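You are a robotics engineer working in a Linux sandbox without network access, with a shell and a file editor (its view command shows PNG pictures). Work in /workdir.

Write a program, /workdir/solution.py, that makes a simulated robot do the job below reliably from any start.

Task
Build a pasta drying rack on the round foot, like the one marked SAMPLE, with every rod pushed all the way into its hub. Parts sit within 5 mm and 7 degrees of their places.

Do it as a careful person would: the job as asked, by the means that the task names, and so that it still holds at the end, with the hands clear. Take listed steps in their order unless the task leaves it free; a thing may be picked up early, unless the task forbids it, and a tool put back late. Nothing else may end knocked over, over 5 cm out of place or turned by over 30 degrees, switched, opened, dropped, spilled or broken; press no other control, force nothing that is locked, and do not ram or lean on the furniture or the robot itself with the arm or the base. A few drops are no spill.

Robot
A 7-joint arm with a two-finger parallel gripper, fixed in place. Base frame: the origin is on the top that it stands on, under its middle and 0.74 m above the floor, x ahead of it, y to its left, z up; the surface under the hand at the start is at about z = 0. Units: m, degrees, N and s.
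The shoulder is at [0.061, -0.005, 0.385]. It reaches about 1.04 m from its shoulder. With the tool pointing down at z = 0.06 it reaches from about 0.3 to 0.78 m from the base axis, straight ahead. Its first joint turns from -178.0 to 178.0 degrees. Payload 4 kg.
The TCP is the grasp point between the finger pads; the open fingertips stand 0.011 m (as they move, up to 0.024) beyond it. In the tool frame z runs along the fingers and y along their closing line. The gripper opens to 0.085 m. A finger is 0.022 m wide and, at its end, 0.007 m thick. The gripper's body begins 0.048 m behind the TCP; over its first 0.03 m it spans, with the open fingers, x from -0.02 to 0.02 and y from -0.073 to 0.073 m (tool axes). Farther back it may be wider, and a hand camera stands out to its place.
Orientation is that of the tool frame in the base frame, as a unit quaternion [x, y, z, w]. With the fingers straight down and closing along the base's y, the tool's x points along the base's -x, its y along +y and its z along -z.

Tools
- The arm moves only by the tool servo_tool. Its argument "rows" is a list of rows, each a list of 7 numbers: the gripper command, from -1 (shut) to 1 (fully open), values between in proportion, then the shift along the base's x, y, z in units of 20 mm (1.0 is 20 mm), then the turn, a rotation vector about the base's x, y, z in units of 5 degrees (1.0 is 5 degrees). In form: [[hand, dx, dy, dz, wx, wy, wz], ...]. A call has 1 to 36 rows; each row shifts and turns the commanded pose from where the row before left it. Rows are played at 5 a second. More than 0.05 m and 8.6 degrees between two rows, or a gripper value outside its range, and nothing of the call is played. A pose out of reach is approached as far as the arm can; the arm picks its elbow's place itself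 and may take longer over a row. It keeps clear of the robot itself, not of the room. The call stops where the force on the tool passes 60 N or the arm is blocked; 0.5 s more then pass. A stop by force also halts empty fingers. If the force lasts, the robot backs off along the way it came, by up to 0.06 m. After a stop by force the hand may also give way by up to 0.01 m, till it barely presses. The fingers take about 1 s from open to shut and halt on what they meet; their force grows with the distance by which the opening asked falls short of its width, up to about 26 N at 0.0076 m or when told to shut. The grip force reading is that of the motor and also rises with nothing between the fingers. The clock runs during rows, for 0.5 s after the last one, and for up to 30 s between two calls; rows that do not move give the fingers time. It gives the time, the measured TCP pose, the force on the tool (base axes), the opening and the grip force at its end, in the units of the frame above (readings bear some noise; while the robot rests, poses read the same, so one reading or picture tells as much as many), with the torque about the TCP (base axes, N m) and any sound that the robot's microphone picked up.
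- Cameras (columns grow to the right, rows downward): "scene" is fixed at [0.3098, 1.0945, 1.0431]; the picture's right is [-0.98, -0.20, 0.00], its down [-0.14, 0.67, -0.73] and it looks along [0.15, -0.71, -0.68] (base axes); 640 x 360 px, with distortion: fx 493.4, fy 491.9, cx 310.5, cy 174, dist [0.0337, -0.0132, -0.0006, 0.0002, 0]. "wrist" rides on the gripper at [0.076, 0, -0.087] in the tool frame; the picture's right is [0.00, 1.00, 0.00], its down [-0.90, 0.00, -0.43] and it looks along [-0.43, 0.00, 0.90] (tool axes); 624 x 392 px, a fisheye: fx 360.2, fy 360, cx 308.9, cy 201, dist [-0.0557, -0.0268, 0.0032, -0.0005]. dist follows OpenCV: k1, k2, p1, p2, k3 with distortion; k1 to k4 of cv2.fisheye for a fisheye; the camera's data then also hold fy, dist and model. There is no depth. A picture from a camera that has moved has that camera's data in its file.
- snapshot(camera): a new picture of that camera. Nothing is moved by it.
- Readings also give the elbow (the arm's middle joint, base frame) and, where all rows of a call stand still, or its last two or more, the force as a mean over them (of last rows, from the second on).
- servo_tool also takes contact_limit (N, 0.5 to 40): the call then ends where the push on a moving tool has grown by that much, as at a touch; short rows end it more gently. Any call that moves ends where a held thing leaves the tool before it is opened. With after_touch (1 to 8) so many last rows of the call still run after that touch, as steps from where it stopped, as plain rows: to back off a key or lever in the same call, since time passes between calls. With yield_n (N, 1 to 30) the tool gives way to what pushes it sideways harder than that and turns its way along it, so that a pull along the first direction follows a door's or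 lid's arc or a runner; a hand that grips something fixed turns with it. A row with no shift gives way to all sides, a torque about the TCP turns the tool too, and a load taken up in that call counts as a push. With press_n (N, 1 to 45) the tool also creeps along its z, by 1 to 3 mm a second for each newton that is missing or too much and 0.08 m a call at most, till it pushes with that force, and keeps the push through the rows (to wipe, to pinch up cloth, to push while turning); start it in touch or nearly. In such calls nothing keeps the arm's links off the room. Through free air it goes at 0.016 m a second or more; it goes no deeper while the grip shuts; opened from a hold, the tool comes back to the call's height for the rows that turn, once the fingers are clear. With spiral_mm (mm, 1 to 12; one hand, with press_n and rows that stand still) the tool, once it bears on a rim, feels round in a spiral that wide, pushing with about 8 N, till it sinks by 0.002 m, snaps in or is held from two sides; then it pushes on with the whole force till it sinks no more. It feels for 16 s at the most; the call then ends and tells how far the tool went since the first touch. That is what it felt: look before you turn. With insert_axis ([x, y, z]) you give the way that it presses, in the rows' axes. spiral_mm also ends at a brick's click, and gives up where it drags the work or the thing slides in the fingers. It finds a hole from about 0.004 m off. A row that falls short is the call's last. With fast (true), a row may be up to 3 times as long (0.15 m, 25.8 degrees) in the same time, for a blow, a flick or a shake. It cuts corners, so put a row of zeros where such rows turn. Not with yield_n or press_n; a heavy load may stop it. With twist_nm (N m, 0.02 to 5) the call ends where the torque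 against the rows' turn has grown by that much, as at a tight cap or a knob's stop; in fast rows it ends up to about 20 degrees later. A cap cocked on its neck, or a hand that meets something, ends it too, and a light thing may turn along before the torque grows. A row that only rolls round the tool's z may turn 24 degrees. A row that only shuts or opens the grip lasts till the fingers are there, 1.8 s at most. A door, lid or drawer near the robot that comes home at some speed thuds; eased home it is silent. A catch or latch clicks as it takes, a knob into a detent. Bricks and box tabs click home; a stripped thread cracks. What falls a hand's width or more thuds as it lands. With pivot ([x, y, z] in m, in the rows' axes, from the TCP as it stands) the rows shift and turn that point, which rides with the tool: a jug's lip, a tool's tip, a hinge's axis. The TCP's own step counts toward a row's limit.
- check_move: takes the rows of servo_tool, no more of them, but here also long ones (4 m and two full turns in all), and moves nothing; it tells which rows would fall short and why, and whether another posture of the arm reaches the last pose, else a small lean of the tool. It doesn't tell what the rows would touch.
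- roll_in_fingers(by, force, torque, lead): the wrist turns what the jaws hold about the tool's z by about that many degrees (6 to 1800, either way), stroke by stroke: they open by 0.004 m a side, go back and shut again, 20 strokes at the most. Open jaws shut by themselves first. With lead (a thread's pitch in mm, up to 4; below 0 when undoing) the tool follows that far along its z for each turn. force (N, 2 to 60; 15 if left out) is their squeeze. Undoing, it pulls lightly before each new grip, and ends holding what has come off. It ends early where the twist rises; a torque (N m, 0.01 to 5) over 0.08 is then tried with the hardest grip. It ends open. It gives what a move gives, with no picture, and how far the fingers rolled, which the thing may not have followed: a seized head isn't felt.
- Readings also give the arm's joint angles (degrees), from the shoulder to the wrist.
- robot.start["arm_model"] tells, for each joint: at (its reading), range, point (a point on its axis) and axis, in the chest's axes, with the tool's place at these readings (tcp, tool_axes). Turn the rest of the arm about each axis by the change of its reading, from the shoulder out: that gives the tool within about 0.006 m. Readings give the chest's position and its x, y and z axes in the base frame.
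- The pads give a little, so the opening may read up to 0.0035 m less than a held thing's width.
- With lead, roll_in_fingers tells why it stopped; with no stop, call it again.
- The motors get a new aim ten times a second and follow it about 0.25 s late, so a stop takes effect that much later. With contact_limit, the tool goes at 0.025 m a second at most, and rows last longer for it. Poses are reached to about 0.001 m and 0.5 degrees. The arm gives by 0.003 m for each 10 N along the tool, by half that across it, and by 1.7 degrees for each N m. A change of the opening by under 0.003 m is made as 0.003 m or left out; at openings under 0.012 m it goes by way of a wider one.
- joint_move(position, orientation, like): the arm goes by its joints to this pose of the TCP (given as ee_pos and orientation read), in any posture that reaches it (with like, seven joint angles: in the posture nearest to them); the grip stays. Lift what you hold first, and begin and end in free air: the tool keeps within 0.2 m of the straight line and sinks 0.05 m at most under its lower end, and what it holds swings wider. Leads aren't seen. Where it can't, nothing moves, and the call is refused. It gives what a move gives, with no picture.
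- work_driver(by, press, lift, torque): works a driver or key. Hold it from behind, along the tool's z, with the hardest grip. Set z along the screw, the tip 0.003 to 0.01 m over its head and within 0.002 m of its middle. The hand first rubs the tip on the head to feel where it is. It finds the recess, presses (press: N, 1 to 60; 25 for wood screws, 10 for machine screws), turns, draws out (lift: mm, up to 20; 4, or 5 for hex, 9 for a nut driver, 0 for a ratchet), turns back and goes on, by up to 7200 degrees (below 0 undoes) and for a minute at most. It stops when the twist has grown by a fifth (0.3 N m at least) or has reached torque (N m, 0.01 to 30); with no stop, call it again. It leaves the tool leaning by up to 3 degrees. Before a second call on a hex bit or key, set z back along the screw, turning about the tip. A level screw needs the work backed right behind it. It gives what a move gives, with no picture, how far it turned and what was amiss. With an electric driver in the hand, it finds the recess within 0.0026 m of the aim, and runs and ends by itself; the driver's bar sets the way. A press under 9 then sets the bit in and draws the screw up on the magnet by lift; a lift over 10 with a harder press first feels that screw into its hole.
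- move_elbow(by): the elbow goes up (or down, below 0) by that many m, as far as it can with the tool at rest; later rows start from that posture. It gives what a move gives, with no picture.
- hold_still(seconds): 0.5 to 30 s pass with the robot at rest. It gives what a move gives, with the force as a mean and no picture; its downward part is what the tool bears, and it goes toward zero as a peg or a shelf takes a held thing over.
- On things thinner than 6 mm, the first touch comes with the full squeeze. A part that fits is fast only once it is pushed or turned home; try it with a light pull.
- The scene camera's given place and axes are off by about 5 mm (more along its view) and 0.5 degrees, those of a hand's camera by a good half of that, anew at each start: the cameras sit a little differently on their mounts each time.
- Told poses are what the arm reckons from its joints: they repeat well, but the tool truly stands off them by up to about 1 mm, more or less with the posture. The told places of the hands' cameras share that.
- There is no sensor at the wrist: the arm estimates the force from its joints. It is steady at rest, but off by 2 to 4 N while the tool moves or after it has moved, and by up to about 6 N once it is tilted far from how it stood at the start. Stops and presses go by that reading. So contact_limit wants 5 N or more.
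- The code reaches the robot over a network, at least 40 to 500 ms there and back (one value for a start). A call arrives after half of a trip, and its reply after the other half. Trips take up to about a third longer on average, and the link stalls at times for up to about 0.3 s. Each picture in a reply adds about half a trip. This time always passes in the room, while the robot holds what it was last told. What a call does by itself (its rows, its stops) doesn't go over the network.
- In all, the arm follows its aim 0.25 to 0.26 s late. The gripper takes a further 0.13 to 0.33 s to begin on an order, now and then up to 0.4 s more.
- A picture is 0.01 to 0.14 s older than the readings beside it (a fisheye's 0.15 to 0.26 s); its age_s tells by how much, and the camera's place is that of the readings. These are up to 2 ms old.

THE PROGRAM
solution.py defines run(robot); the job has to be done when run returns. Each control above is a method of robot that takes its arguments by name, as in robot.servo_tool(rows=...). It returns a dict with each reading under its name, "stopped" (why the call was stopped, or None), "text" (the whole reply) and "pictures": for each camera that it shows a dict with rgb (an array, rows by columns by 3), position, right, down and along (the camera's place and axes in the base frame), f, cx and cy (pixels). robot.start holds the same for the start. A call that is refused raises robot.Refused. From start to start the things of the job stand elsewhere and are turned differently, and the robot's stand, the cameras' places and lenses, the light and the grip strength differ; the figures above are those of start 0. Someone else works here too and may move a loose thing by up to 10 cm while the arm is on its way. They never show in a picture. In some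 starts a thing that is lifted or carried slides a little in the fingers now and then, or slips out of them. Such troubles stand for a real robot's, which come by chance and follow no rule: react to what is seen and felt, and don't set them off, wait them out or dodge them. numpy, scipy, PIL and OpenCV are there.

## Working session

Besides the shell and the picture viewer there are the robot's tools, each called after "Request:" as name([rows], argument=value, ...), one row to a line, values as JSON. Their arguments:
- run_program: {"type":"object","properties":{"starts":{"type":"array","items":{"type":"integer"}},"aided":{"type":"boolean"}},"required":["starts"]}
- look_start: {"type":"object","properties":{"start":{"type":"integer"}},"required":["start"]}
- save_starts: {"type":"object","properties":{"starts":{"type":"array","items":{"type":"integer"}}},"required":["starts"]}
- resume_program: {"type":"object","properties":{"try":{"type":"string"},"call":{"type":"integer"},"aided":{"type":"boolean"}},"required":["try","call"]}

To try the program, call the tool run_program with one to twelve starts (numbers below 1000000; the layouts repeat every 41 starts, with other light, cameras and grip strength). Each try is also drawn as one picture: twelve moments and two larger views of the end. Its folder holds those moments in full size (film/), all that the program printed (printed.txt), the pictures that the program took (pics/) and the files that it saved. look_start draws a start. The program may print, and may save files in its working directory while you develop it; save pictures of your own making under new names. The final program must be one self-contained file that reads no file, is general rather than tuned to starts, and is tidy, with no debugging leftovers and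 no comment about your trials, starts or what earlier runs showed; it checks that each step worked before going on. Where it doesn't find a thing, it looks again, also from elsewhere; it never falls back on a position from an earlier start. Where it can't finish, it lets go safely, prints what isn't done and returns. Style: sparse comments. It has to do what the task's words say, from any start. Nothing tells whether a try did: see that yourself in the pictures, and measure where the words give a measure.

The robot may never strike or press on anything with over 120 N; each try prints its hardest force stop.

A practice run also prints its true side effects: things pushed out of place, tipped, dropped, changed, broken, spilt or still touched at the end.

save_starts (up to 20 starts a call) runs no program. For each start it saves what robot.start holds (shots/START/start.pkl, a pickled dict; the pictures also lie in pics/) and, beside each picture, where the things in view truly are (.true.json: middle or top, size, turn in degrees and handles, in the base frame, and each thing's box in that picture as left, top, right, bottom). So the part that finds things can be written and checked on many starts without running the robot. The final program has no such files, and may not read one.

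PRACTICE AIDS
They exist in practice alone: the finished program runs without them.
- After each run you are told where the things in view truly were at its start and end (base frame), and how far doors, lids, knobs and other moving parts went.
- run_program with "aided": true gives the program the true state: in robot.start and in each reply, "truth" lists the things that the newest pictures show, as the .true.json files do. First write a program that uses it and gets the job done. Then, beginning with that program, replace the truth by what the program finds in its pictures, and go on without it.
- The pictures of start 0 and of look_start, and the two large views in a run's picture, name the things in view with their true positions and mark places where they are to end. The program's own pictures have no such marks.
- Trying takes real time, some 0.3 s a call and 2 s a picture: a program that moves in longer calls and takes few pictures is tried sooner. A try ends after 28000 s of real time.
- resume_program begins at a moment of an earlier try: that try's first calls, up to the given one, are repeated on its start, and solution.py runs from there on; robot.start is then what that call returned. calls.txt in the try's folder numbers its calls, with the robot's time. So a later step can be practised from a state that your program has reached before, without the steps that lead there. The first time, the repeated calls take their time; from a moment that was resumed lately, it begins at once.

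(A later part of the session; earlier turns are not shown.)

```bash
cd /workdir && cat src/p2c_fit.py && sed -n 130,149p src/p2b_find.py && cat src/p2_cam.py
```

```text
# ---------------------------------------------------------------- measuring things

NEARBY = np.vstack([np.zeros(3), 0.006 * toward(np.arange(0, 360, 90)), 0.012 * toward(np.arange(0, 360, 45))])


def outline(kind, eye):
    """Points and tangents of the edges that a turned part shows to an eye, in its own frame."""
    r, z = np.array(PROFILE[kind]).T
    normal = unit(np.c_[np.diff(z), -np.diff(r)])
    level = normal[:, 0] * r[:-1] - normal[:, 1] * (eye[2] - z[:-1])
    points, tangents = [], []
    for j in range(1, len(r) - 1):
        out = toward(np.linspace(0, 360, int(24 + 900 * r[j]), endpoint=False))
        below, above = (normal[k, 0] * (out @ eye) > level[k] for k in (j - 1, j))
        keep = (below != above) | (below & (normal[j - 1] @ normal[j] < (0.8 if kind == 'rod' else 0.3)))
        points.append(out[keep] * r[j] + z[j] * UP)
        tangents.append(np.cross(UP, out[keep]))
        if abs(level[j]) < normal[j, 0] * flat(eye):
            t = np.linspace(0, 1, int((z[j + 1] - z[j]) / 0.003) + 3)[1:-1, None]
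            graze = np.degrees(np.arccos(level[j] / normal[j, 0] / flat(eye)))
            for out in toward(bearing(eye) + np.array([-graze, graze])):
                a, b = out * r[j] + z[j] * UP, out * r[j + 1] + z[j + 1] * UP
                points.append(a + t * (b - a))
                tangents.append(unit(b - a) + 0 * t)
    points, tangents = np.vstack(points), np.vstack(tangents)
    ray = points[:, None] + unit(eye - points)[:, None] * np.geomspace(0.003, 0.18, 40)[:, None]
    peg = PEG_H * (kind in PEG_TURN)
    solid = np.interp(ray[..., 2], z[1:] + np.arange(len(z) - 1) * 1e-9, r[1:], left=0)
    solid = np.maximum(solid, 0.011 * ((ray[..., 2] > z[-1]) & (ray[..., 2] < z[-1] + peg)))
    keep = np.all(flat(ray) > solid - 0.0004, 1)
    return points[keep], tangents[keep]


def peg_outline(kind, eye):
    base, t = HEIGHT[kind] * UP, np.linspace(-0.75, 0.75, 7)[:, None]
    points, tangents = [], []
    for out in toward(PEG_TURN[kind] + np.arange(4) * 90.):
        side = np.cross(UP, out)
        for z in (PEG_H, 0.)[:1 + int(out @ eye > 0.025)]:
            points.append(base + z * UP + PEG_HALF * (out + t * side))
            tangents.append(side + 0 * t)
        if max(out @ eye, side @ eye) > 0.025:
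            points.append(base + PEG_HALF * (out + side) + (1 + t[1::2]) * PEG_H / 2 * UP)
            tangents.append(UP + 0 * t[1::2])
    return np.vstack(points), np.vstack(tangents)


def contrast(view, points, tangents, offsets):
    """Colour change across edges at the given offsets (px), with their pixels and normals."""
    uv = view.pixels(points)
    along = unit(view.pixels(points + 1e-4 * tangents) - uv + 1e-12)
    normal = along[:, ::-1] * [1, -1]
    spots = uv[:, None] + offsets[:, None] * normal[:, None]
    step = sum(k * sample(view.smooth, spots + (k * 0.6 * normal + j * along)[:, None]) for k in (-1, 1) for j in (-1, 0, 1))
    return np.linalg.norm(step, axis=-1) / 3.6, uv, normal


def peg_turn(kind, views, p, R=np.eye(3)):
    """The turn about its own axis at which a part's peg fits the pictures best."""
    angles, scores = np.arange(0, 90, 2.), []
    for turned in R @ spin(angles[:, None] * UP):
        total = []
        for view in views:
            points, tangents = peg_outline(kind, (view.eye - p) @ turned)
            edge = contrast(view, p + points @ turned.T, tangents @ turned.T, np.array([-0.8, 0, 0.8]))[0]
            total.append(np.sqrt(edge.max(1)).mean())
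        scores.append(np.mean(total))
    return angles[np.argmax(scores)]


def fit(kind, views, place, spread, widths=(10, 6, 3, 2, 1.5, 1.5), peg=False, start=0., upto=np.inf):
    """Fits place(x) -> (position, rotation) to the part's edges; x has the given spread about 0.

    Returns x, and for the worst view the share of the edges that lie where they should.
    """
    spread = np.asarray(spread, float)
    x = start + 0 * spread
    for width in widths:
        offsets = np.arange(-width, width + 0.1, 0.5)
        found, (p, R) = [], place(x)
        for view in views:
            eye = (view.eye - p) @ R
            points, tangents = map(np.vstack, zip(*[part(kind, eye) for part in (outline, peg_outline)[:1 + peg]]))
            seen = view.sees(p + points @ R.T, view.pixels(p + points @ R.T)) & (points[:, 2] < upto)
            if seen.sum() < 12:
                return x, 0.
            edge, uv, normal = contrast(view, p + points[seen] @ R.T, tangents[seen] @ R.T, offsets)
            left, middle, right = edge[:, :-2], edge[:, 1:-1], edge[:, 2:]
            peak = offsets[1:-1] + 0.25 * (left - right) / np.minimum(left - 2 * middle + right, -1e-6)
            merit = np.sqrt(middle) * ((middle > left) & (middle >= right)) * np.exp(-(offsets[1:-1] / width) ** 2)
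            best = np.arange(len(uv)), merit.argmax(1)
            trust = np.clip((middle[best] - 2.5) / 6, 0, 1) * (merit[best] > 0)
            found.append((points[seen], uv + normal * np.clip(peak[best], -width, width)[:, None], normal, trust))

        def misses(x):
            p, R = place(x)
            return np.concatenate([dot(v.pixels(p + f[0] @ R.T) - f[1], f[2]) for v, f in zip(views, found)])

        miss, trust = misses(x), np.concatenate([f[3] for f in found])
        slope = np.array([misses(x + d) - miss for d in np.diag(spread * 0.01)]).T * 100
        change = np.zeros(len(x))
        for scale in np.maximum(np.array([0.7, 0.35, 0.2, 0.2]) * width, 0.5):
            weight = trust / (1 + ((miss + slope @ change) / scale) ** 2) ** 2 / scale ** 2 / 6
            change = -np.linalg.solve(slope.T * weight @ slope + np.eye(len(x)), slope.T * weight @ miss + x / spread)
        x = x + change * spread
    good = np.split((np.abs(misses(x)) < 1.2) & (trust > 0.2), np.cumsum([len(f[3]) for f in found])[:-1])
    return x, min(g.mean() for g in good)


def measure(part, views, shift, turn, axes=np.eye(3), pivot=None, starts=((0, 0, 0),), **options):
    """(quality, part) after fitting, with the spreads of shift and turn given in the axes."""
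    pivot = part.p if pivot is None else pivot

    def place(x):
        turned = spin(axes @ x[3:])
        return pivot + axes @ x[:3] + turned @ (part.p - pivot), turned @ part.R

    best = 0., part
    for start in starts:
        x, quality = fit(part.kind, views, place, np.r_[shift, turn] + 1e-7, start=np.pad(start, (0, 6 - len(start))), **options)
        if quality > best[0] + 0.05:
            best = quality, Part(part.kind, *place(x))
        if quality > 0.75:
            break
    return best


def end_shift(rod, views, way, reach=0.012):
    """By how much the rod must slide that way for its ends to fit the edges best."""
    shifts = np.arange(-reach, reach, 0.0002)
    total, count = 0 * shifts, 0 * shifts + 2
    for view in views:
        points, tangents = outline('rod', (view.eye - rod.p) @ rod.R)
        ends = (np.abs(tangents[:, 2]) < 0.9) & (points[:, 2] * (way @ rod.axis) > 0)
        points = (rod.p + shifts[:, None, None] * way + points[ends] @ rod.R.T).reshape(-1, 3)
        edge, uv, _ = contrast(view, points, np.tile(tangents[ends] @ rod.R.T, (len(shifts), 1)), np.zeros(1))
        seen = view.sees(points, uv).reshape(len(shifts), -1)
        total += (np.log(edge + 2).reshape(seen.shape) * seen).sum(1)
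        count += seen.sum(1)
    edges = total / count
    # An edge that lies well beyond another one is likely to belong to the background.
    earlier = np.maximum.accumulate(np.pad(edges, (22, 0), 'edge'))[:-22]
    return shifts[np.argmax(edges * (1 - 0.2 * np.abs(shifts) / reach) - earlier / 4 - np.abs(shifts))]


def length_shift(rod, view):
    """Roughly how far the rod must slide along itself to cover only what looks like a rod; 0 if it does so already."""
    along = np.arange(-130, 131) / 1000
    core = rod.point(along[:, None])
    across = RADIUS['rod'] * unit(np.cross(rod.axis, view.eye - core))
    edges = sum(np.tanh(contrast(view, core + k * across, rod.axis, np.arange(-2, 2.1))[0].max(1) / 6) ** 3 for k in (-1, 1))
    wood, seen = view.read(view.wood, core)
    cover = np.convolve(seen * (wood * (0.6 + 0.7 * edges) - 1), np.ones(int(2000 * ROD_HALF) + 1), 'valid')
    shifts = along[:len(cover)] + ROD_HALF
    cover -= 100 * np.abs(shifts)
    return shifts[cover.argmax()] * (cover.max() > cover[len(cover) // 2] + 5)


def fit_lying(part, view):
    """(quality, part) for a part that lies about where it is thought to."""
    axes, found = Part.lying(part.kind, part.p, bearing(part.axis)).R, [(0., part)]
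    for start in grid([0, -0.005, 0.005, -0.01, 0.01], [0], [0, -0.007, 0.007]):
        guess = Part(part.kind, part.p + axes @ start, part.R)
        for _ in range(3):
            quality, fitted = measure(guess, [view], [0.005, 0, 0.005], [0, 3, 0], axes, guess.middle)
            shift = length_shift(fitted, view) if part.kind == 'rod' else 0
            if not shift:
                found.append((quality - 3 * flat(fitted.p - part.p), fitted))
                break
            guess = Part(part.kind, fitted.point(shift), fitted.R)
    return max(found, key=lambda f: f[0])


def fit_standing(kind, views, p):
    """(quality, part) for a part that stands upright near p."""
    quality, part = measure(Part(kind, p), views, [0.01, 0.01, 0], [0, 0, 0])
    if kind in PEG_TURN and quality > 0.4:
        part = Part.standing(kind, part.p, peg_turn(kind, views, part.p))
        part = measure(part, views, [0.003, 0.003, 0], [0, 0, 5], widths=(2.5, 2, 1.5, 1.5), peg=True)[1]
    return quality, part


def fallen_guesses(kind, view, spot, count=4):
    """The likeliest ways for a part to rest near the spot, going by the edges in one view."""
    spots = spot + grid(*[np.arange(-0.14, 0.14, 0.004)] * 2, [0])
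    spots = spots[view.read(view.wood, spots + RADIUS[kind] * UP)[0] > 0.5]
    step = {'rod': 3, 'post': 5}.get(kind, 15)
    ways = [(turn, tilt) for tilt in RESTING_TILTS[kind] for turn in range(0, (180 if kind == 'rod' else 360) if tilt % 180 else 1, step)]
    scores = np.zeros((len(ways), len(spots)))
    for score, way in zip(scores, ways if len(spots) else ()):
        part = Part.resting(kind, np.zeros(3), *way)
        edge, along = (a @ part.R.T for a in outline(kind, (view.eye - spot - part.p) @ part.R))
        edge, along = (a[np.linspace(0, len(a) - 1, 44).astype(int)] for a in (edge + part.p, along))
        across = 0.0025 * unit(np.cross(along, view.eye - spot - edge))
        ends = PROFILE[kind][0][1] + 0.003, PROFILE[kind][-1][1] - 0.003 + PEG_H * (kind in PEG_TURN)
        wood, seen = view.read(view.wood, spots[:, None] + part.point(np.linspace(*ends, 14)[:, None]))
        solid = (1 - ((1 - wood) * seen).mean(1)) ** 6 * (seen.mean(1) > 0.25)
        keep = solid > 0.3
        if keep.any():
            (a, seen_a), (b, seen_b) = (view.read(view.smooth, spots[keep, None] + edge + k * across) for k in (-1, 1))
            seen = seen_a & seen_b
            score[keep] = solid[keep] * (np.tanh(np.linalg.norm(a - b, axis=-1) / 45) * seen).sum(1) / (seen.sum(1) + 15)
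    guesses, (turns, tilts) = [], np.array(ways).T
    while len(guesses) < count and scores.max(initial=0) > 0.15:
        i, j = np.unravel_index(scores.argmax(), scores.shape)
        guesses.append(Part.resting(kind, spots[j], *ways[i]))
        alike = (tilts == tilts[i]) & (np.abs(wrap(turns - turns[i], 180 if kind == 'rod' else 360)) < 25)
        scores[np.ix_(alike, flat(spots - spots[j]) < 0.02)] = 0
    return guesses


def socket_is_up(part, views):
    """Tells whether the upper end of a part is dark in the middle."""
    face = part.point(max(z for r, z in PROFILE[part.kind] if r > 0.015) * (part.axis[2] > 0))
    points = face + np.array([0.002, 0.013])[:, None, None] * toward(np.arange(0, 360, 30.)) @ part.R.T
    middle, ring = sum(view.read(view.smooth[..., 0], points)[0].mean(1) for view in views)
    return middle < 0.6 * ring


def fit_fallen(kind, views, spot):
    """(quality, part) for a part that rests near the spot in any way, on the table or on other things."""
    found = [(0., None)]
    for view in views:
        for guess in fallen_guesses(kind, view, spot):
            ray, slopes = view.eye - guess.middle, (0, 10, -10) if kind in ('rod', 'post') else (0,)
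            axes = Part.lying(kind, guess.p, guess.yaw - 90).R
            for rise, slope in grid([0, 0.012, 0.024], slopes):
                turned = spin(slope * axes[:, 0]) @ guess.R
                part = Part(kind, guess.middle + ray * rise / ray[2] - MIDDLE[kind] * turned[:, 2], turned)
                quality, part = measure(part, views, [0.008] * 3, [8, 8, 0], part.R, part.middle)
                if kind != 'rod' and abs(part.axis[2]) > 0.7 and socket_is_up(part, views) != (part.axis[2] < 0):
                    part = Part(kind, part.point(HEIGHT[kind]), part.R @ FLIP)
                    quality, part = measure(part, views, [0.008] * 3, [8, 8, 0], part.R, part.middle)
                if kind in PEG_TURN:
                    quality -= 0.2 * (1 - share_of(views, 'wood', part.point(HEIGHT[kind] + 0.008)[None])[0])
                core = part.middle + np.linspace(-0.07, 0.07, 15)[:, None] * part.axis * (kind == 'rod')
                if part.middle[2] > RADIUS[kind] * (kind != 'foot') - 0.008 and share_of(views, 'wood', core).mean() > 0.4:
                    found.append((quality, part))
    return max(found, key=lambda f: f[0])


def hanging(home, out, swing=0.):
    """A rod in its hole. The farther it stands out of it, the more it droops."""
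    mouth, turned = home.point(NOSE), spin(swing * UP) @ spin(-DROOP / (1 - 50 * out) * home.R[:, 0])
    return Part('rod', mouth + turned @ (home.point(-out) - mouth), turned @ home.R)


def fit_spoke(home, views):
    """(quality, rod) for the rod in a hole."""
    mouth, starts = home.point(NOSE), [(0, 0, 0, 0, swing) for swing in (0, 2.5, -2.5, 5, -5, 7.5, -7.5)]
    views = [view for view in views if view.read(view.wood, hanging(home, 0).point(np.array([[-0.07], [-0.09]])))[1].all()]
    found = [measure(hanging(home, out), views, [0.001, 0.0005, 0.004], [0.7, 4, 0], home.R, mouth, starts, upto=-0.03)
             for out in (0, 0.006, 0.011) if views]
    quality, rod = max(found, key=lambda f: f[0] - 8 * abs((f[1].p - home.p) @ home.axis), default=(0., home))
    swing = bearing(mouth - rod.point(-ROD_HALF)) - bearing(home.axis)
    rod = hanging(home, 0, swing)
    return quality, hanging(home, end_shift(rod, views, -rod.axis - 0.4 * UP), swing)


def fit_mount(views, foot):
    """The camera's offset from its told place, from views of the foot in each of which the arm errs a little."""
    def place(x):
        for view, error in zip(views, x[8:].reshape(-1, 3)):
            view.remount(x[2:8] + np.pad(error, (0, 3)))
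        return foot.p + [x[0], x[1], 0], foot.R

    spread = np.repeat([0.01, 0.003, 0.3, 0.0005], [2, 3, 3, 3 * len(views)])
    x, quality = fit('foot', views, place, spread, (14, 10, 6, 3, 2, 1.5, 1.5))
    place(x)
    return quality, x[2:8]
    """The two best places (score, middle, direction of the rods) of full cradles."""
    origin, step = np.array([-0.35, -0.85, CRADLE_Z]), 0.003
    picture, _ = plan_view(views, CRADLE_Z, origin, (450, 570), step)
    found = best_matches(picture, cradle_pattern, 0.16, step, 2, 0.16)
    return [(score, origin + np.r_[i, 0] * step, angle) for score, i, angle in found]


def stray_wood(kind, views):
    """Middles of the patches of wood on the table that could be such a part, likeliest first."""
    step = 0.003
    points = np.dstack([*(np.mgrid[-120:360, -290:320] * step), np.full((480, 610), RADIUS[kind])])
    wood, table = (share_of(views, name, points) for name in ('wood', 'table'))
    labels, _ = ndimage.label(ndimage.binary_opening(wood > 0.8))
    area, found = 2 * RADIUS[kind] * HEIGHT.get(kind, 2 * ROD_HALF) / step ** 2, []
    for label, count in enumerate(np.bincount(labels.ravel())):
        if label and area / 8 < count < 4 * area:
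            patch = labels == label
            around = table[ndimage.binary_dilation(patch, iterations=6) & ~patch].mean()
            found.append((around * min(count / area, area / count) ** 0.5, at(points[patch].mean(0), 0)))
    return [spot for score, spot in sorted(found, key=lambda f: -f[0]) if score > 0.15]


# ---------------------------------------------------------------- pictures

def tip_depth(opening):
    return np.interp(opening, [0.015, 0.026, 0.04, 0.056, 0.085], [0.0244, 0.0239, 0.0225, 0.0197, 0.011])


def sample(image, uv):
    flat_uv = uv.reshape(-1, 2).astype(np.float32)
    maps = np.pad(flat_uv, ((0, 512 - len(flat_uv) % 512), (0, 0))).reshape(-1, 512, 2)
    out = cv2.remap(image, maps, None, cv2.INTER_LINEAR, borderMode=cv2.BORDER_REPLICATE)
    return out.reshape((-1,) + image.shape[2:])[:len(flat_uv)].reshape(uv.shape[:-1] + image.shape[2:])


def lens_frame(picture):
    return np.asarray(picture['position'], float), np.array([picture[k] for k in ('right', 'down', 'along')], float)


class View:
    """A picture of the wrist camera with the hand's pose at that moment."""

    def __init__(self, picture, p, R, opening, mount):
        self.lens, self.p, self.R, self.opening = picture, p, R, opening
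        self.rgb = np.asarray(picture['rgb'], np.float32)
        self.smooth = cv2.GaussianBlur(self.rgb, (0, 0), 0.7)
        red, green, blue = np.log(self.smooth + 15).transpose(2, 0, 1)
        table = (2 * green - red - blue > 0.15) & (red < green + 0.02) & (self.smooth[..., 1] > 50)
        tint = red - green - (np.median((red - green)[table]) if table.mean() > 0.03 else -0.13)
        glare = (self.smooth[..., 0] - max(np.percentile(self.smooth[..., 0], 99.8), 215) + 24) / 14
        self.wood = np.clip(np.maximum((tint - 0.09) / 0.07, glare), 0, 1)
        self.table = np.float32(table) * (1 - self.wood)
        self.inland = cv2.distanceTransform(np.uint8(self.wood > 0.5), cv2.DIST_L2, 3)
        self.hidden = None
        self.remount(mount)

    def remount(self, mount):
        """Applies the camera's offset (m) and turn (degrees) from its told place."""
        eye, told = lens_frame(self.lens)
        self.eye = eye + mount[:3] @ told
        self.axes = spin(mount[3:]) @ told

    def pixels(self, points):
        q, c = (points - self.eye) @ self.axes.T, self.lens
        r = flat(q) + 1e-12
        t = np.minimum(np.arctan2(r, q[..., 2]), 1.3)
        s = t * np.polyval(np.r_[np.ravel(c['dist'])[3::-1], 1], t * t) / r
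        return np.stack([c['f'] * q[..., 0] * s + c['cx'], c['fy'] * q[..., 1] * s + c['cy']], -1)

    def hide(self, bars):
        """Leaves out of the picture what these bars (end, end, radius) cover."""
        self.hidden = np.zeros(self.wood.shape, np.float32)
        for bar in bars:
            points = np.linspace(bar[:3], bar[3:6], 40)
            for (u, v), distance in zip(self.pixels(points), np.linalg.norm(points - self.eye, axis=1)):
                cv2.circle(self.hidden, (int(u), int(v)), int(self.lens['f'] * (bar[6] + 0.003) / distance), 1., -1)

    def sees(self, points, uv):
        """Which points are in the picture and neither hidden nor behind the fingers."""
        size = np.array(self.rgb.shape[1::-1])
        seen = np.all((uv > 3) & (uv < size - 4), -1) & (flat(uv - size / 2) < 0.53 * size[0])
        if self.hidden is not None:
            seen &= sample(self.hidden, uv) < 0.5
        eye, ray = (self.eye - self.p) @ self.R, (points - self.eye) @ self.R
        half, tip = self.opening / 2, tip_depth(self.opening) + 0.002
        for x in (0.013, 0.004, -0.004, -0.013):
            t = (x - eye[0]) / np.minimum(ray[..., 0], -1e-6)
            y, z = np.abs(eye[1] + t * ray[..., 1]), eye[2] + t * ray[..., 2]
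            outer = half + 0.011 + np.maximum(tip - 0.028 - z, 0) * 1.5
            inner = half - 0.002 - np.maximum(tip - 0.042 - z, 0) * 1.5
            seen &= ~((t < 1) & (z < tip) & (y > inner) & (y < outer))
        return seen

    def read(self, image, points):
        """The image's values at the points, and which of them can be seen."""
        uv = self.pixels(points)
        return sample(image, uv), self.sees(points, uv)
```

```bash
cd /workdir && cat dev/L.py dev/sv.py dev/debug.py | head -150; grep -n -i "fallen\|Setback\|identify" runs/062_start32/printed.txt | head -80
```

```text
import glob,pickle,os,sys,time,json
for f in 'p1_base p2_cam p2b_find p2c_fit p3_kin p4_arm p5_job'.split(): exec(compile(open(f'/workdir/src/{f}.py').read(),f,'exec'))
np.set_printoptions(precision=4,suppress=True,linewidth=200)
def load(f,mount=None):
    d=pickle.load(open(f,'rb')); v=View(d,d['p'],d['R'],d['w'],d.get('mount',np.zeros(6)) if mount is None else mount); v.d=d
    v.parts={g:[Part(*q[1:]) for q in d.get('parts',[]) if q[0]==g] for g in ('fixed','loose','stack','spokes')}
    v.held=d.get('held') and Part(*d['held']); return v
def run_dir(r,s=None): return sorted(glob.glob(f'/workdir/runs/{r:03d}_start{"*" if s is None else s}'))[0]
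def lv(r,s,n): return load(f'{run_dir(r,s)}/v{n}.pkl')
DIRS=sorted(d for d in glob.glob('/workdir/runs/01[56]_start*') if os.path.exists(d+'/rod.pkl'))
def tile(ims,cols,out='/workdir/pics/a.png'):
    h=max(i.shape[0] for i in ims);w=max(i.shape[1] for i in ims)
    ims=[np.pad(i if i.ndim==3 else np.dstack([i]*3),((0,h-i.shape[0]),(0,w-i.shape[1]),(0,0))) for i in ims]
    while len(ims)%cols: ims.append(ims[0]*0)
    cv2.imwrite(out,np.vstack([np.hstack(ims[k:k+cols]) for k in range(0,len(ims),cols)]))
def zoom(v,P,half=80,s=4,gamma=1):
    u=v.pixels(np.asarray(P,float)) if len(P)==3 else P; x0,y0=int(u[0]-half),int(u[1]-half)
    M=np.array([[s,0,-x0*s+(s-1)/2],[0,s,-y0*s+(s-1)/2]],float)
    im=cv2.warpAffine((255*(v.rgb[:,:,::-1]/255)**gamma).astype(np.uint8),M,(int(2*half*s),int(2*half*s)),flags=cv2.INTER_CUBIC)
    def dots(Q,col=(0,0,255),r=1):
        for q in v.pixels(Q)@M[:,:2].T+M[:,2]: cv2.circle(im,tuple((q*16).astype(int).tolist()),int(r*16),col,-1,cv2.LINE_AA,4)
    return im,dots
def overlay(v,parts,c=(312,196),half=196,s=1.3):
    im,dots=zoom(v,c,half,s)
    for q,col in zip(parts,itertools.cycle([(0,0,255),(255,0,0),(255,0,255)])):
        P=q.p+outline(q.kind,(v.eye-q.p)@q.R)[0]@q.R.T
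        dots(P[v.sees(P,v.pixels(P))],col,1.2)
    return im
def fixpose(v,v0):
    e,A=lens_frame(v.lens); v.R=A.T@np.array([[0,1,0],[-.9026,0,-.4305],[-.4305,0,.9026]]); v.p=e-v.R@[.076,0,-.0855]; return v
exec(open('dev/L.py').read())
ims=[]
for a in sys.argv[2:]:
    r,s,n=map(int,a.split(':')); v=lv(r,s,n)
    P=([v.held.carried_to(v.p,v.R)] if v.held else [])+v.parts['stack'][-1:]
    if sys.argv[1]=='z': ims.append(overlay(v,P,(312,130),130,2))
    elif sys.argv[1]=='raw': ims.append(v.rgb[:,:,::-1].astype(np.uint8).copy())
    else: ims.append(overlay(v,P+v.parts['loose']+v.parts['spokes'],(312,312),312,1)[:392].copy())
    cv2.putText(ims[-1],a,(5,20),0,.6,(255,255,0),2)
tile(ims,3 if len(ims)!=4 else 2)


import pickle, time, traceback
np.set_printoptions(precision=4, suppress=True, linewidth=200)
_n = [0]; _J = [None]
_print = print; _log = open('log.txt', 'w'); _sum = []
def print(*a, **k):
    _print(*a, **k, file=_log, flush=True)
    if a and isinstance(a[0], str) and a[0][:1] not in ' >': _sum.append(' '.join(map(str, a))[-300:])
def _fmt(a):
    if isinstance(a, Part): return f'{a.kind}{(a.p*1e3).round(1)}y{(bearing(a.axis) if a.kind=="rod" else a.yaw):.1f}' + (f' ax{a.axis.round(3)}' if abs(a.axis[1]) < 1e-2 and abs(a.axis[2]) < 0.99999 and abs(a.axis[0])>1e-4 else '')
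    if isinstance(a, (float, np.floating)): return f'{a:.4f}'
    if isinstance(a, (list, tuple)): return '[' + ','.join(_fmt(x) for x in a[:3]) + ']'
    if isinstance(a, View): return f'v{getattr(a, "n", "")}'
    if callable(a): return 'f'
    return str(a)
def _wrap(cls, name, pre=False, extra=None):
    f = getattr(cls, name)
    def g(self, *a, **k):
        if pre: print(f'> {name}', *map(_fmt, a), f't={self.arm.reading["time_s"]:.0f}')
        r = f(self, *a, **k)
        if not pre or extra: print(f'  {name}', *map(_fmt, a), '->', _fmt(r), extra(self) if extra else '')
        return r
    setattr(cls, name, g)
def _look(self, f=Job.look):
    v = f(self); v.n = _n[0]; _n[0] += 1; _J[0] = self
    d = dict(v.lens); d.update(p=v.p, R=v.R, w=v.opening, mount=self.mount, q=self.arm.reading['joint angles'], truth=_T[0],
        parts=[(g, q.kind, q.p.copy(), q.R.copy()) for g in ('fixed', 'loose', 'stack', 'spokes') for q in (getattr(self, g) if g != 'spokes' else self.spokes.values())], keys=list(self.spokes), cradled=[q.cradled for q in self.loose], span=self.span, slots=[(q.p, q.R) for q in self.slots], middle=self.middle, call=_T[1], held=self.held and (self.held.kind, self.held.p.copy(), self.held.R.copy()))
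    pickle.dump(d, open(f'v{v.n}.pkl', 'wb')); return v
Job.look = _look
_T = [None, 0]
_quiet = [0]
def _hush(name):
    f = globals()[name]
    def g(*a, **k):
        _quiet[0] += 1
        try: r = f(*a, **k)
        finally: _quiet[0] -= 1
        print(f'    {name}', *map(_fmt, a), '->', _fmt(r), (r[1].axis.round(2), ((r[1].p - a[0].p) @ a[0].axis * -1e3).round(1) if name == 'fit_spoke' else '') if r[1] else '')
        return r
    globals()[name] = g
_hush('fit_spoke'); _hush('fit_fallen')
def _measure(part, views, *a, f=measure, **k):
    q, p = f(part, views, *a, **k)
    if not k.get('peg') and not _quiet[0]: print(f'      m {_fmt(views)} q{q:.2f} {_fmt(p)} d{((p.p-part.p)*1e3).round(1)}' + (' tilt %.1f' % np.degrees(np.arccos(np.clip(p.axis @ part.axis, -1, 1)))))
    return q, p
measure = _measure
def _play(self, poses, rest=0, f=Arm.play, **o):
    r = f(self, poses, rest, **o)
    if not r or o: print('    play', r, str(self.reading['stopped'])[:50], 'miss', ((self.p - poses[-1][:3]) * 1e3).round(1), 'pose', poses[-1][3:].round(1), 'F', self.reading['force'], '' if r else self.reading['joint angles'])
    return r
Arm.play = _play
for _m in ('survey', 'take_stock', 'place_foot', 'clear_site', 'add_part', 'add_rod', 'shift', 'seek', 'recover', 'check_rack', 'identify', 'press_down', 'on_rack', 'straighten', 'align', 'push_in', 'draw_out', 'put_away'):
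    if hasattr(Job, _m): _wrap(Job, _m, True)
_wrap(Job, 'tip_gap')
_wrap(Job, 'pick', False, lambda s: f'w={s.arm.width} pose={s.arm.pose.round(3)} q={s.arm.reading["joint angles"]} {_fmt(s.held)}')
_wrap(Job, 'feel', False, lambda s: f'{_fmt(s.held)} lp={level_pitch(s.held):.1f}')
_wrap(Job, 'let_go', False, lambda s: f'pose={s.arm.pose.round(3)} q={s.arm.reading["joint angles"]}')
class _Spy:
    def __init__(s, r): s.r = r
    def __getattr__(s, n):
        a = getattr(s.r, n)
        if n not in ('snapshot', 'servo_tool', 'move_elbow', 'joint_move'): return a
        def g(**k):
            o = a(**k); _T[1] += 1
            if n == 'move_elbow': print('    elbow', round(k['by'], 3), _J[0] and _J[0].arm.reading['joint angles'][:3], o['joint angles'][:3], o['stopped'])
            if n == 'snapshot': _T[0] = o.get('truth')
            return o
        return g
def run(robot, f=run):
    try: f(_Spy(robot))
    except Exception: print(traceback.format_exc()[-900:])
    print('END', _J[0].arm.reading['time_s'], 'pics', _n[0]); _print(' | '.join(_sum).replace('Setback: ', '').replace(' out of the fingers', '')[-900:])
1:the fingers missed the knob. | the post slipped. | the post could not be stood up. | the rod slipped. | the fingers missed the rod. | the fingers missed the rod. | a rod is not where it was. | the fingers missed the rod. | a rod is not where it was. | the fingers missed the rod. | a rod is not where it was. | a rod is not where it was. | a rod is not where it was. | a rod is not where it was. | a rod is not where it was. | a rod was not found. | the rod slipped. | a rod was not found. | the rod is out of reach. | the rod is out of reach. | the rod is out of reach. | the rod is out of reach. | the rod is out of reach. | the rod is out of reach. | the rod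 is out of reach. | Giving up: too many setbacks. | Not in place: a rod of hub 3, knob. | END 3147.4 pics 468
```

```bash
cd /workdir && grep -n "fit_fallen\|Setback\|> identify\|> seek" runs/062_start32/log.txt | cut -c1-190 | head -120
```

```text
26:Setback: the fingers missed the knob.
33:> seek knob [0.6237 0.1888 0.02  ] t=141
34:> identify knob [0.6237 0.1888 0.02  ] t=141
35:    fit_fallen knob [v27,v28] [0.6237 0.1888 0.    ] -> [0.9655,knob[671.  159.7  -0.1]y90.0] (array([-0.,  0.,  1.]), '')
36:    fit_fallen knob [v29,v30] [0.671  0.1598 0.    ] -> [1.0000,knob[670.8 160.2  -0.6]y90.0] (array([0.01, 0.01, 1.  ]), '')
57:Setback: the post slipped out of the fingers.
63:> seek post [0.7642 0.0683 0.1543] t=215
64:> identify post [0.7642 0.0683 0.1543] t=215
65:    fit_fallen post [v39,v40] [0.7642 0.0683 0.    ] -> [0.8381,post[794.4  52.   18.1]y61.4] (array([ 0.88, -0.48,  0.02]), '')
66:    fit_fallen post [v41,v42] [0.8646 0.0136 0.    ] -> [0.8800,post[794.3  53.4  19. ]y61.5] (array([ 0.88, -0.48,  0.  ]), '')
148:Setback: the post could not be stood up.
246:Setback: the rod slipped out of the fingers.
252:> seek rod [0.6485 0.0556 0.2719] t=474
253:> identify rod [0.6485 0.0556 0.2719] t=474
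254:    fit_fallen rod [v72,v73] [0.6485 0.0556 0.    ] -> [0.5769,rod[552.4  35.4   8. ]y153.8] (array([-0.89,  0.44,  0.11]), '')
256:    fit_fallen rod [v74,v75] [0.5524 0.0354 0.    ] -> [0.0000,None] 
257:> identify rod [ 0.5553  0.0364 -0.    ] t=529
258:    fit_fallen rod [v83,v84] [0.5553 0.0364 0.    ] -> [0.5435,rod[550.4  25.2  19.8]y152.0] (array([-0.88,  0.47,  0.05]), '')
259:    fit_fallen rod [v85,v86] [0.5504 0.0252 0.    ] -> [0.4706,rod[554.3  26.1  29.5]y153.3] (array([-0.89,  0.45, -0.13]), '')
260:> identify rod [ 0.757 -0.139  0.018] t=559
261:    fit_fallen rod [v87,v88] [ 0.757 -0.139  0.   ] -> [0.3889,rod[ 780.6 -108.1   32.3]y141.2] (array([-0.77,  0.62, -0.18]), '')
262:> identify rod [0.268 0.317 0.018] t=571
263:    fit_fallen rod [v89,v90] [0.268 0.317 0.   ] -> [0.6429,rod[406.6 418.    2.7]y147.0] (array([-0.84,  0.54, -0.02]), '')
264:    fit_fallen rod [v91,v92] [0.4066 0.418  0.    ] -> [0.5806,rod[311.9 480.9   6.2]y148.8] (array([-0.85,  0.51, -0.15]), '')
294:Setback: the fingers missed the rod.
300:> seek rod [0.3077 0.4873 0.0062] t=627
301:> identify rod [0.3077 0.4873 0.0062] t=627
302:    fit_fallen rod [v97,v98] [0.3077 0.4873 0.    ] -> [0.5844,rod[400.  426.3  24.2]y146.6] (array([-0.82,  0.54,  0.17]), '')
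303:    fit_fallen rod [v99,v100] [0.4    0.4263 0.    ] -> [0.6172,rod[277.3 502.8   3.8]y145.7] (array([-0.82,  0.56,  0.14]), '')
335:Setback: the fingers missed the rod.
341:> seek rod [0.2709 0.5053 0.0038] t=681
342:> identify rod [0.2709 0.5053 0.0038] t=681
343:    fit_fallen rod [v105,v106] [0.2709 0.5053 0.    ] -> [0.6000,rod[211.3 544.2   4.8]y149.3] (array([-0.84,  0.5 , -0.18]), '')
345:    fit_fallen rod [v107,v108] [0.2113 0.5442 0.    ] -> [0.6049,rod[129.6 595.3   5.5]y147.3] (array([-0.84,  0.54, -0.  ]), '')
374:Setback: a rod is not where it was.
380:> seek rod [0.1296 0.5953 0.0055] t=733
381:> identify rod [0.1296 0.5953 0.0055] t=733
383:    fit_fallen rod [v113,v114] [0.1296 0.5953 0.    ] -> [0.5072,rod[177.7 566.5  10.8]y146.9] (array([-0.84,  0.55,  0.05]), '')
384:    fit_fallen rod [v115,v116] [0.1777 0.5665 0.    ] -> [0.4868,rod[289.1 494.9   7.5]y147.4] (array([-0.84,  0.54, -0.  ]), '')
385:> identify rod [ 0.4971 -0.268   0.    ] t=798
387:    fit_fallen rod [v124,v125] [ 0.4971 -0.268   0.    ] -> [0.0000,None] 
388:> identify rod [ 0.5554  0.0364 -0.    ] t=815
390:    fit_fallen rod [v126,v127] [0.5554 0.0364 0.    ] -> [0.6250,rod[538.7   6.7   0.2]y153.8] (array([-0.9 ,  0.44, -0.01]), '')
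391:    fit_fallen rod [v128,v129] [0.5387 0.0067 0.    ] -> [0.0000,None] 
392:> identify rod [ 0.757 -0.139  0.018] t=846
393:    fit_fallen rod [v130,v131] [ 0.757 -0.139  0.   ] -> [0.4091,rod[ 769.7 -108.3   30.9]y138.6] (array([-0.74,  0.65, -0.19]), '')
394:> identify rod [0.268 0.317 0.018] t=858
396:    fit_fallen rod [v132,v133] [0.268 0.317 0.   ] -> [0.5862,rod[351.4 444.6  28.5]y150.7] (array([-0.86,  0.48,  0.14]), '')
397:    fit_fallen rod [v134,v135] [0.3514 0.4446 0.    ] -> [0.6216,rod[301.3 489.9  32.5]y146.9] (array([-0.83,  0.54,  0.17]), '')
481:Setback: the fingers missed the rod.
488:> seek rod [0.2999 0.4872 0.0325] t=981
489:> identify rod [0.2999 0.4872 0.0325] t=981
490:    fit_fallen rod [v148,v149] [0.2999 0.4872 0.    ] -> [0.6574,rod[231.4 532.    9.5]y146.6] (array([-0.83,  0.55,  0.07]), '')
491:    fit_fallen rod [v150,v151] [0.2314 0.532  0.    ] -> [0.4891,rod[224.3 542.2  20.5]y146.6] (array([-0.83,  0.55,  0.11]), '')
492:> identify rod [ 0.5557  0.0367 -0.    ] t=1041
494:    fit_fallen rod [v159,v160] [0.5557 0.0367 0.    ] -> [0.7097,rod[548.2  26.5  22.9]y154.2] (array([-0.9 ,  0.43, -0.08]), '')
495:    fit_fallen rod [v161,v162] [0.5482 0.0265 0.    ] -> [0.5143,rod[554.2  25.6  30. ]y153.8] (array([-0.89,  0.44, -0.13]), '')
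496:> identify rod [ 0.757 -0.139  0.018] t=1073
497:    fit_fallen rod [v163,v164] [ 0.757 -0.139  0.   ] -> [0.0000,None] 
498:> identify rod [0.268 0.317 0.018] t=1085
500:    fit_fallen rod [v165,v166] [0.268 0.317 0.   ] -> [0.5570,rod[345.7 451.5  16.9]y147.4] (array([-0.84,  0.54,  0.  ]), '')
501:    fit_fallen rod [v167,v168] [0.3457 0.4515 0.    ] -> [0.5940,rod[264.1 511.2   5.7]y148.8] (array([-0.85,  0.51, -0.15]), '')
531:Setback: a rod is not where it was.
539:> seek rod [0.2641 0.5112 0.0057] t=1142
540:> identify rod [0.2641 0.5112 0.0057] t=1142
541:    fit_fallen rod [v173,v174] [0.2641 0.5112 0.    ] -> [0.6821,rod[304.  485.4   4.5]y147.2] (array([-0.84,  0.54,  0.06]), '')
542:    fit_fallen rod [v175,v176] [0.304  0.4854 0.    ] -> [0.5286,rod[287.  504.5  21.4]y147.2] (array([-0.84,  0.54,  0.  ]), '')
543:> identify rod [ 0.5554  0.037  -0.    ] t=1202
545:    fit_fallen rod [v184,v185] [0.5554 0.037  0.    ] -> [0.6207,rod[548.3  25.9  19.9]y154.5] (array([-0.9 ,  0.43, -0.1 ]), '')
548:    fit_fallen rod [v186,v187] [0.5483 0.0259 0.    ] -> [0.4183,rod[539.9  15.7   5.7]y150.1] (array([-0.86,  0.5 , -0.1 ]), '')
549:> identify rod [ 0.757 -0.139  0.018] t=1236
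550:    fit_fallen rod [v188,v189] [ 0.757 -0.139  0.   ] -> [0.0000,None] 
551:> identify rod [0.268 0.317 0.018] t=1248
552:    fit_fallen rod [v190,v191] [0.268 0.317 0.   ] -> [0.6757,rod[406.4 417.8   3.4]y147.4] (array([-0.84,  0.54, -0.01]), '')
554:    fit_fallen rod [v192,v193] [0.4064 0.4178 0.    ] -> [0.6531,rod[476.5 373.1   8.4]y147.6] (array([-0.84,  0.53, -0.09]), '')
591:Setback: the fingers missed the rod.
599:> seek rod [0.4858 0.3729 0.0084] t=1312
600:> identify rod [0.4858 0.3729 0.0084] t=1312
601:    fit_fallen rod [v198,v199] [0.4858 0.3729 0.    ] -> [0.7518,rod[469.8 389.8   6. ]y149.6] (array([-0.85,  0.5 , -0.14]), '')
602:    fit_fallen rod [v200,v201] [0.4698 0.3898 0.    ] -> [0.5368,rod[368.2 445.2   1.7]y145.5] (array([-0.82,  0.56,  0.11]), '')
603:> identify rod [ 0.5082 -0.2696  0.    ] t=1372
605:    fit_fallen rod [v209,v210] [ 0.5082 -0.2696  0.    ] -> [0.0949,rod[ 381.7 -370.3   32.3]y87.9] (array([0.04, 0.99, 0.1 ]), '')
606:> identify rod [ 0.5555  0.0371 -0.    ] t=1390
608:    fit_fallen rod [v211,v212] [0.5555 0.0371 0.    ] -> [0.6080,rod[537.2   8.    1.2]y154.5] (array([-0.9 ,  0.43, -0.03]), '')
610:    fit_fallen rod [v213,v214] [0.5372 0.008  0.    ] -> [0.0000,None] 
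611:> identify rod [ 0.757 -0.139  0.018] t=1425
612:    fit_fallen rod [v215,v216] [ 0.757 -0.139  0.   ] -> [0.0000,None] 
613:> identify rod [0.268 0.317 0.018] t=1435
614:    fit_fallen rod [v217,v218] [0.268 0.317 0.   ] -> [0.5856,rod[382.8 424.5  25.9]y143.8] (array([-0.79,  0.58, -0.2 ]), '')
616:    fit_fallen rod [v219,v220] [0.3828 0.4245 0.    ] -> [0.6111,rod[313.5 481.8  17.9]y146.7] (array([-0.83,  0.55,  0.08]), '')
642:Setback: a rod is not where it was.
649:> seek rod [0.3135 0.4818 0.0179] t=1490
650:> identify rod [0.3135 0.4818 0.0179] t=1490
652:    fit_fallen rod [v225,v226] [0.3135 0.4818 0.    ] -> [0.5325,rod[391.3 431.8  10.1]y147.3] (array([-0.84,  0.54, -0.  ]), '')
653:    fit_fallen rod [v227,v228] [0.3913 0.4318 0.    ] -> [0.5089,rod[449.4 395.   15.3]y149.1] (array([-0.85,  0.51, -0.09]), '')
654:> identify rod [ 0.4975 -0.2683  0.    ] t=1552
656:    fit_fallen rod [v236,v237] [ 0.4975 -0.2683  0.    ] -> [0.0000,None] 
657:> identify rod [ 0.5558  0.0368 -0.    ] t=1570
658:    fit_fallen rod [v238,v239] [0.5558 0.0368 0.    ] -> [0.5761,rod[550.5  25.9  19.7]y152.3] (array([-0.88,  0.46,  0.05]), '')
660:    fit_fallen rod [v240,v241] [0.5505 0.0259 0.    ] -> [0.4857,rod[550.3  31.   19.6]y155.4] (array([-0.91,  0.41, -0.08]), '')
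661:> identify rod [ 0.757 -0.139  0.018] t=1601
662:    fit_fallen rod [v242,v243] [ 0.757 -0.139  0.   ] -> [0.0000,None] 
663:> identify rod [0.268 0.317 0.018] t=1616
664:    fit_fallen rod [v244,v245] [0.268 0.317 0.   ] -> [0.6988,rod[378.8 427.4  18.1]y151.1] (array([-0.86,  0.48,  0.17]), '')
666:    fit_fallen rod [v246,v247] [0.3788 0.4274 0.    ] -> [0.7288,rod[449.8 409.2  28.6]y147.8] (array([-0.85,  0.53, -0.04]), '')
734:Setback: a rod is not where it was.
742:> seek rod [0.4498 0.4092 0.0286] t=1723
743:> identify rod [0.4498 0.4092 0.0286] t=1723
744:    fit_fallen rod [v260,v261] [0.4498 0.4092 0.    ] -> [0.6561,rod[310.1 482.9   5.9]y149.2] (array([-0.85,  0.51, -0.15]), '')
745:    fit_fallen rod [v262,v263] [0.3101 0.4829 0.    ] -> [0.5592,rod[366.5 450.   30.2]y149.0] (array([-0.85,  0.51, -0.16]), '')
746:> identify rod [ 0.5556  0.0362 -0.    ] t=1784
749:    fit_fallen rod [v271,v272] [0.5556 0.0362 0.    ] -> [0.5556,rod[536.    7.9   3.8]y153.0] (array([-0.89,  0.45,  0.01]), '')
751:    fit_fallen rod [v273,v274] [0.536  0.0079 0.    ] -> [0.0000,None] 
752:> identify rod [ 0.757 -0.139  0.018] t=1817
753:    fit_fallen rod [v275,v276] [ 0.757 -0.139  0.   ] -> [0.0000,None] 
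754:> identify rod [0.268 0.317 0.018] t=1829
756:    fit_fallen rod [v277,v278] [0.268 0.317 0.   ] -> [0.6579,rod[406.8 417.3   3.6]y147.3] (array([-0.84,  0.54, -0.01]), '')
757:    fit_fallen rod [v279,v280] [0.4068 0.4173 0.    ] -> [0.6154,rod[312.6 482.8  14.5]y147.6] (array([-0.84,  0.54, -0.01]), '')
784:Setback: a rod is not where it was.
793:> seek rod [0.3126 0.4828 0.0145] t=1884
```

```bash
cd /workdir && python dev/sv.py raw 62:32:83 62:32:85 62:32:86 62:32:90 62:32:91 62:32:92 && cat src/p1_base.py | head -140
```

```text
"""Builds the pasta drying rack: post, three hubs with four rods each, and the knob.

A pose is (x, y, z, heading, pitch, roll). Heading is where the camera's side of the hand
faces, pitch tips the fingers that way, and roll leans the hand about the heading.
"""
import contextlib
import functools
import itertools
import time

import cv2
import numpy as np
from scipy import ndimage
from scipy.spatial import KDTree
from scipy.spatial.transform import Rotation as Rot

UP = np.array([0., 0., 1.])
FLIP = np.diag([1., -1., -1.])

ORDER = ('foot', 'post', 'hub', 'hub', 'hub', 'knob')
PEG_HALF, PEG_H = 0.0075, 0.014
RADIUS = {'foot': 0.082, 'post': 0.020, 'hub': 0.028, 'knob': 0.016, 'rod': 0.006}
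HEIGHT = {'foot': 0.0245, 'post': 0.150, 'hub': 0.046, 'knob': 0.042}
MIDDLE = {'foot': 0.012, 'post': 0.080, 'hub': 0.023, 'knob': 0.020, 'rod': 0.}
RESTING_TILTS = {'foot': (0,), 'post': (0, 90), 'hub': (0, 90, 146, 180), 'knob': (0, 90, 180), 'rod': (90,)}
PEG_TURN = {'foot': 0., 'post': 0., 'hub': 30.}
PROFILE = {
    'foot': [(0, 0), (0.082, 0), (0.082, 0.018), (0.076, 0.0245), (0, 0.0245)],
    'post': [(0, 0), (0.02, 0), (0.02, 0.016), (0.0138, 0.034), (0.0138, 0.129), (0.02, 0.143), (0.02, 0.15), (0, 0.15)],
    'hub': [(0, 0), (0.0278, 0), (0.0278, 0.0458), (0, 0.0458)],
    'knob': [(0, 0), (0.016, 0), (0.016, 0.028), (0.011, 0.037), (0, 0.042)],
    'rod': [(0, -0.08), (0.0048, -0.08), (0.006, -0.0782), (0.006, 0.0782), (0.0048, 0.08), (0, 0.08)]}
SHAFT_R = 0.014
ROD_HALF, NOSE, CRADLE_Z, SLOT_GAP = 0.080, 0.070, 0.018, 0.032
HOLE_Z, HOLE_END, DROOP = 0.029, 0.008, 2.6


class Trouble(Exception):
    """A step could not be done."""


class NoWay(Trouble):
    """The arm cannot get to a place."""


def unit(v):
    return v / np.linalg.norm(v, axis=-1, keepdims=True)


def dot(a, b):
    return np.sum(a * b, axis=-1)


def toward(degrees):
    a = np.radians(degrees)
    return np.stack([np.cos(a), np.sin(a), 0 * a], -1)


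def bearing(v):
    return np.degrees(np.arctan2(v[..., 1], v[..., 0]))


def flat(v):
    return np.hypot(v[..., 0], v[..., 1])


def wrap(a, period=360.):
    return (a + period / 2) % period - period / 2


def at(p, z):
    return np.array([p[0], p[1], z])


def spin(rotvec):
    return Rot.from_rotvec(rotvec, degrees=True).as_matrix()


def grid(*axes):
    return np.array(list(itertools.product(*axes)), float)


class Part:
    """A part's place: its base (a rod's middle) and its axes, with z along its length."""

    def __init__(self, kind, p, R=np.eye(3), cradled=False):
        self.kind, self.p, self.R, self.cradled = kind, p, R, cradled
        self.off_middle = 0.02

    @classmethod
    def standing(cls, kind, p, yaw=0.):
        return cls(kind, p, spin(UP * yaw))

    @classmethod
    def lying(cls, kind, p, direction, tilt=90.):
        return cls(kind, p, spin(UP * (direction + 90.)) @ spin([tilt, 0, 0]))

    @classmethod
    def resting(cls, kind, spot, direction, tilt):
        """The part with its middle over the spot and its lowest point at the spot's height."""
        part = cls.lying(kind, spot, direction, tilt)
        r, z = np.array(PROFILE[kind] + ([(PEG_HALF, HEIGHT[kind] + PEG_H)] if kind in PEG_TURN else [])).T
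        part.p = spot + at(-MIDDLE[kind] * part.axis, (r * flat(part.axis) - z * part.axis[2]).max())
        return part

    @property
    def yaw(self):
        return bearing(self.R[:, 0])

    @property
    def axis(self):
        return self.R[:, 2]

    @property
    def upright(self):
        return self.kind != 'rod' and self.axis[2] > 0.993

    @property
    def middle(self):
        return self.point(MIDDLE[self.kind])

    def point(self, along):
        return self.p + along * self.axis

    def seen_from(self, p, R):
        return Part(self.kind, (self.p - p) @ R, R.T @ self.R)

    def carried_to(self, p, R):
        return Part(self.kind, p + R @ self.p, R @ self.R)

    def balls(self):
        if self.kind == 'foot':
            return np.c_[self.point(0.012) + 0.066 * toward(np.arange(0, 360, 20.)) @ self.R.T, np.full(18, 0.018)]
        along, r = {'rod': (np.linspace(-0.074, 0.074, 13), 0.008), 'post': (np.linspace(0.012, 0.148, 8), 0.023),
                    'hub': ([0.023], 0.036), 'knob': ([0.019], 0.024)}[self.kind]
        return np.array([[*self.point(z), r] for z in along])
```

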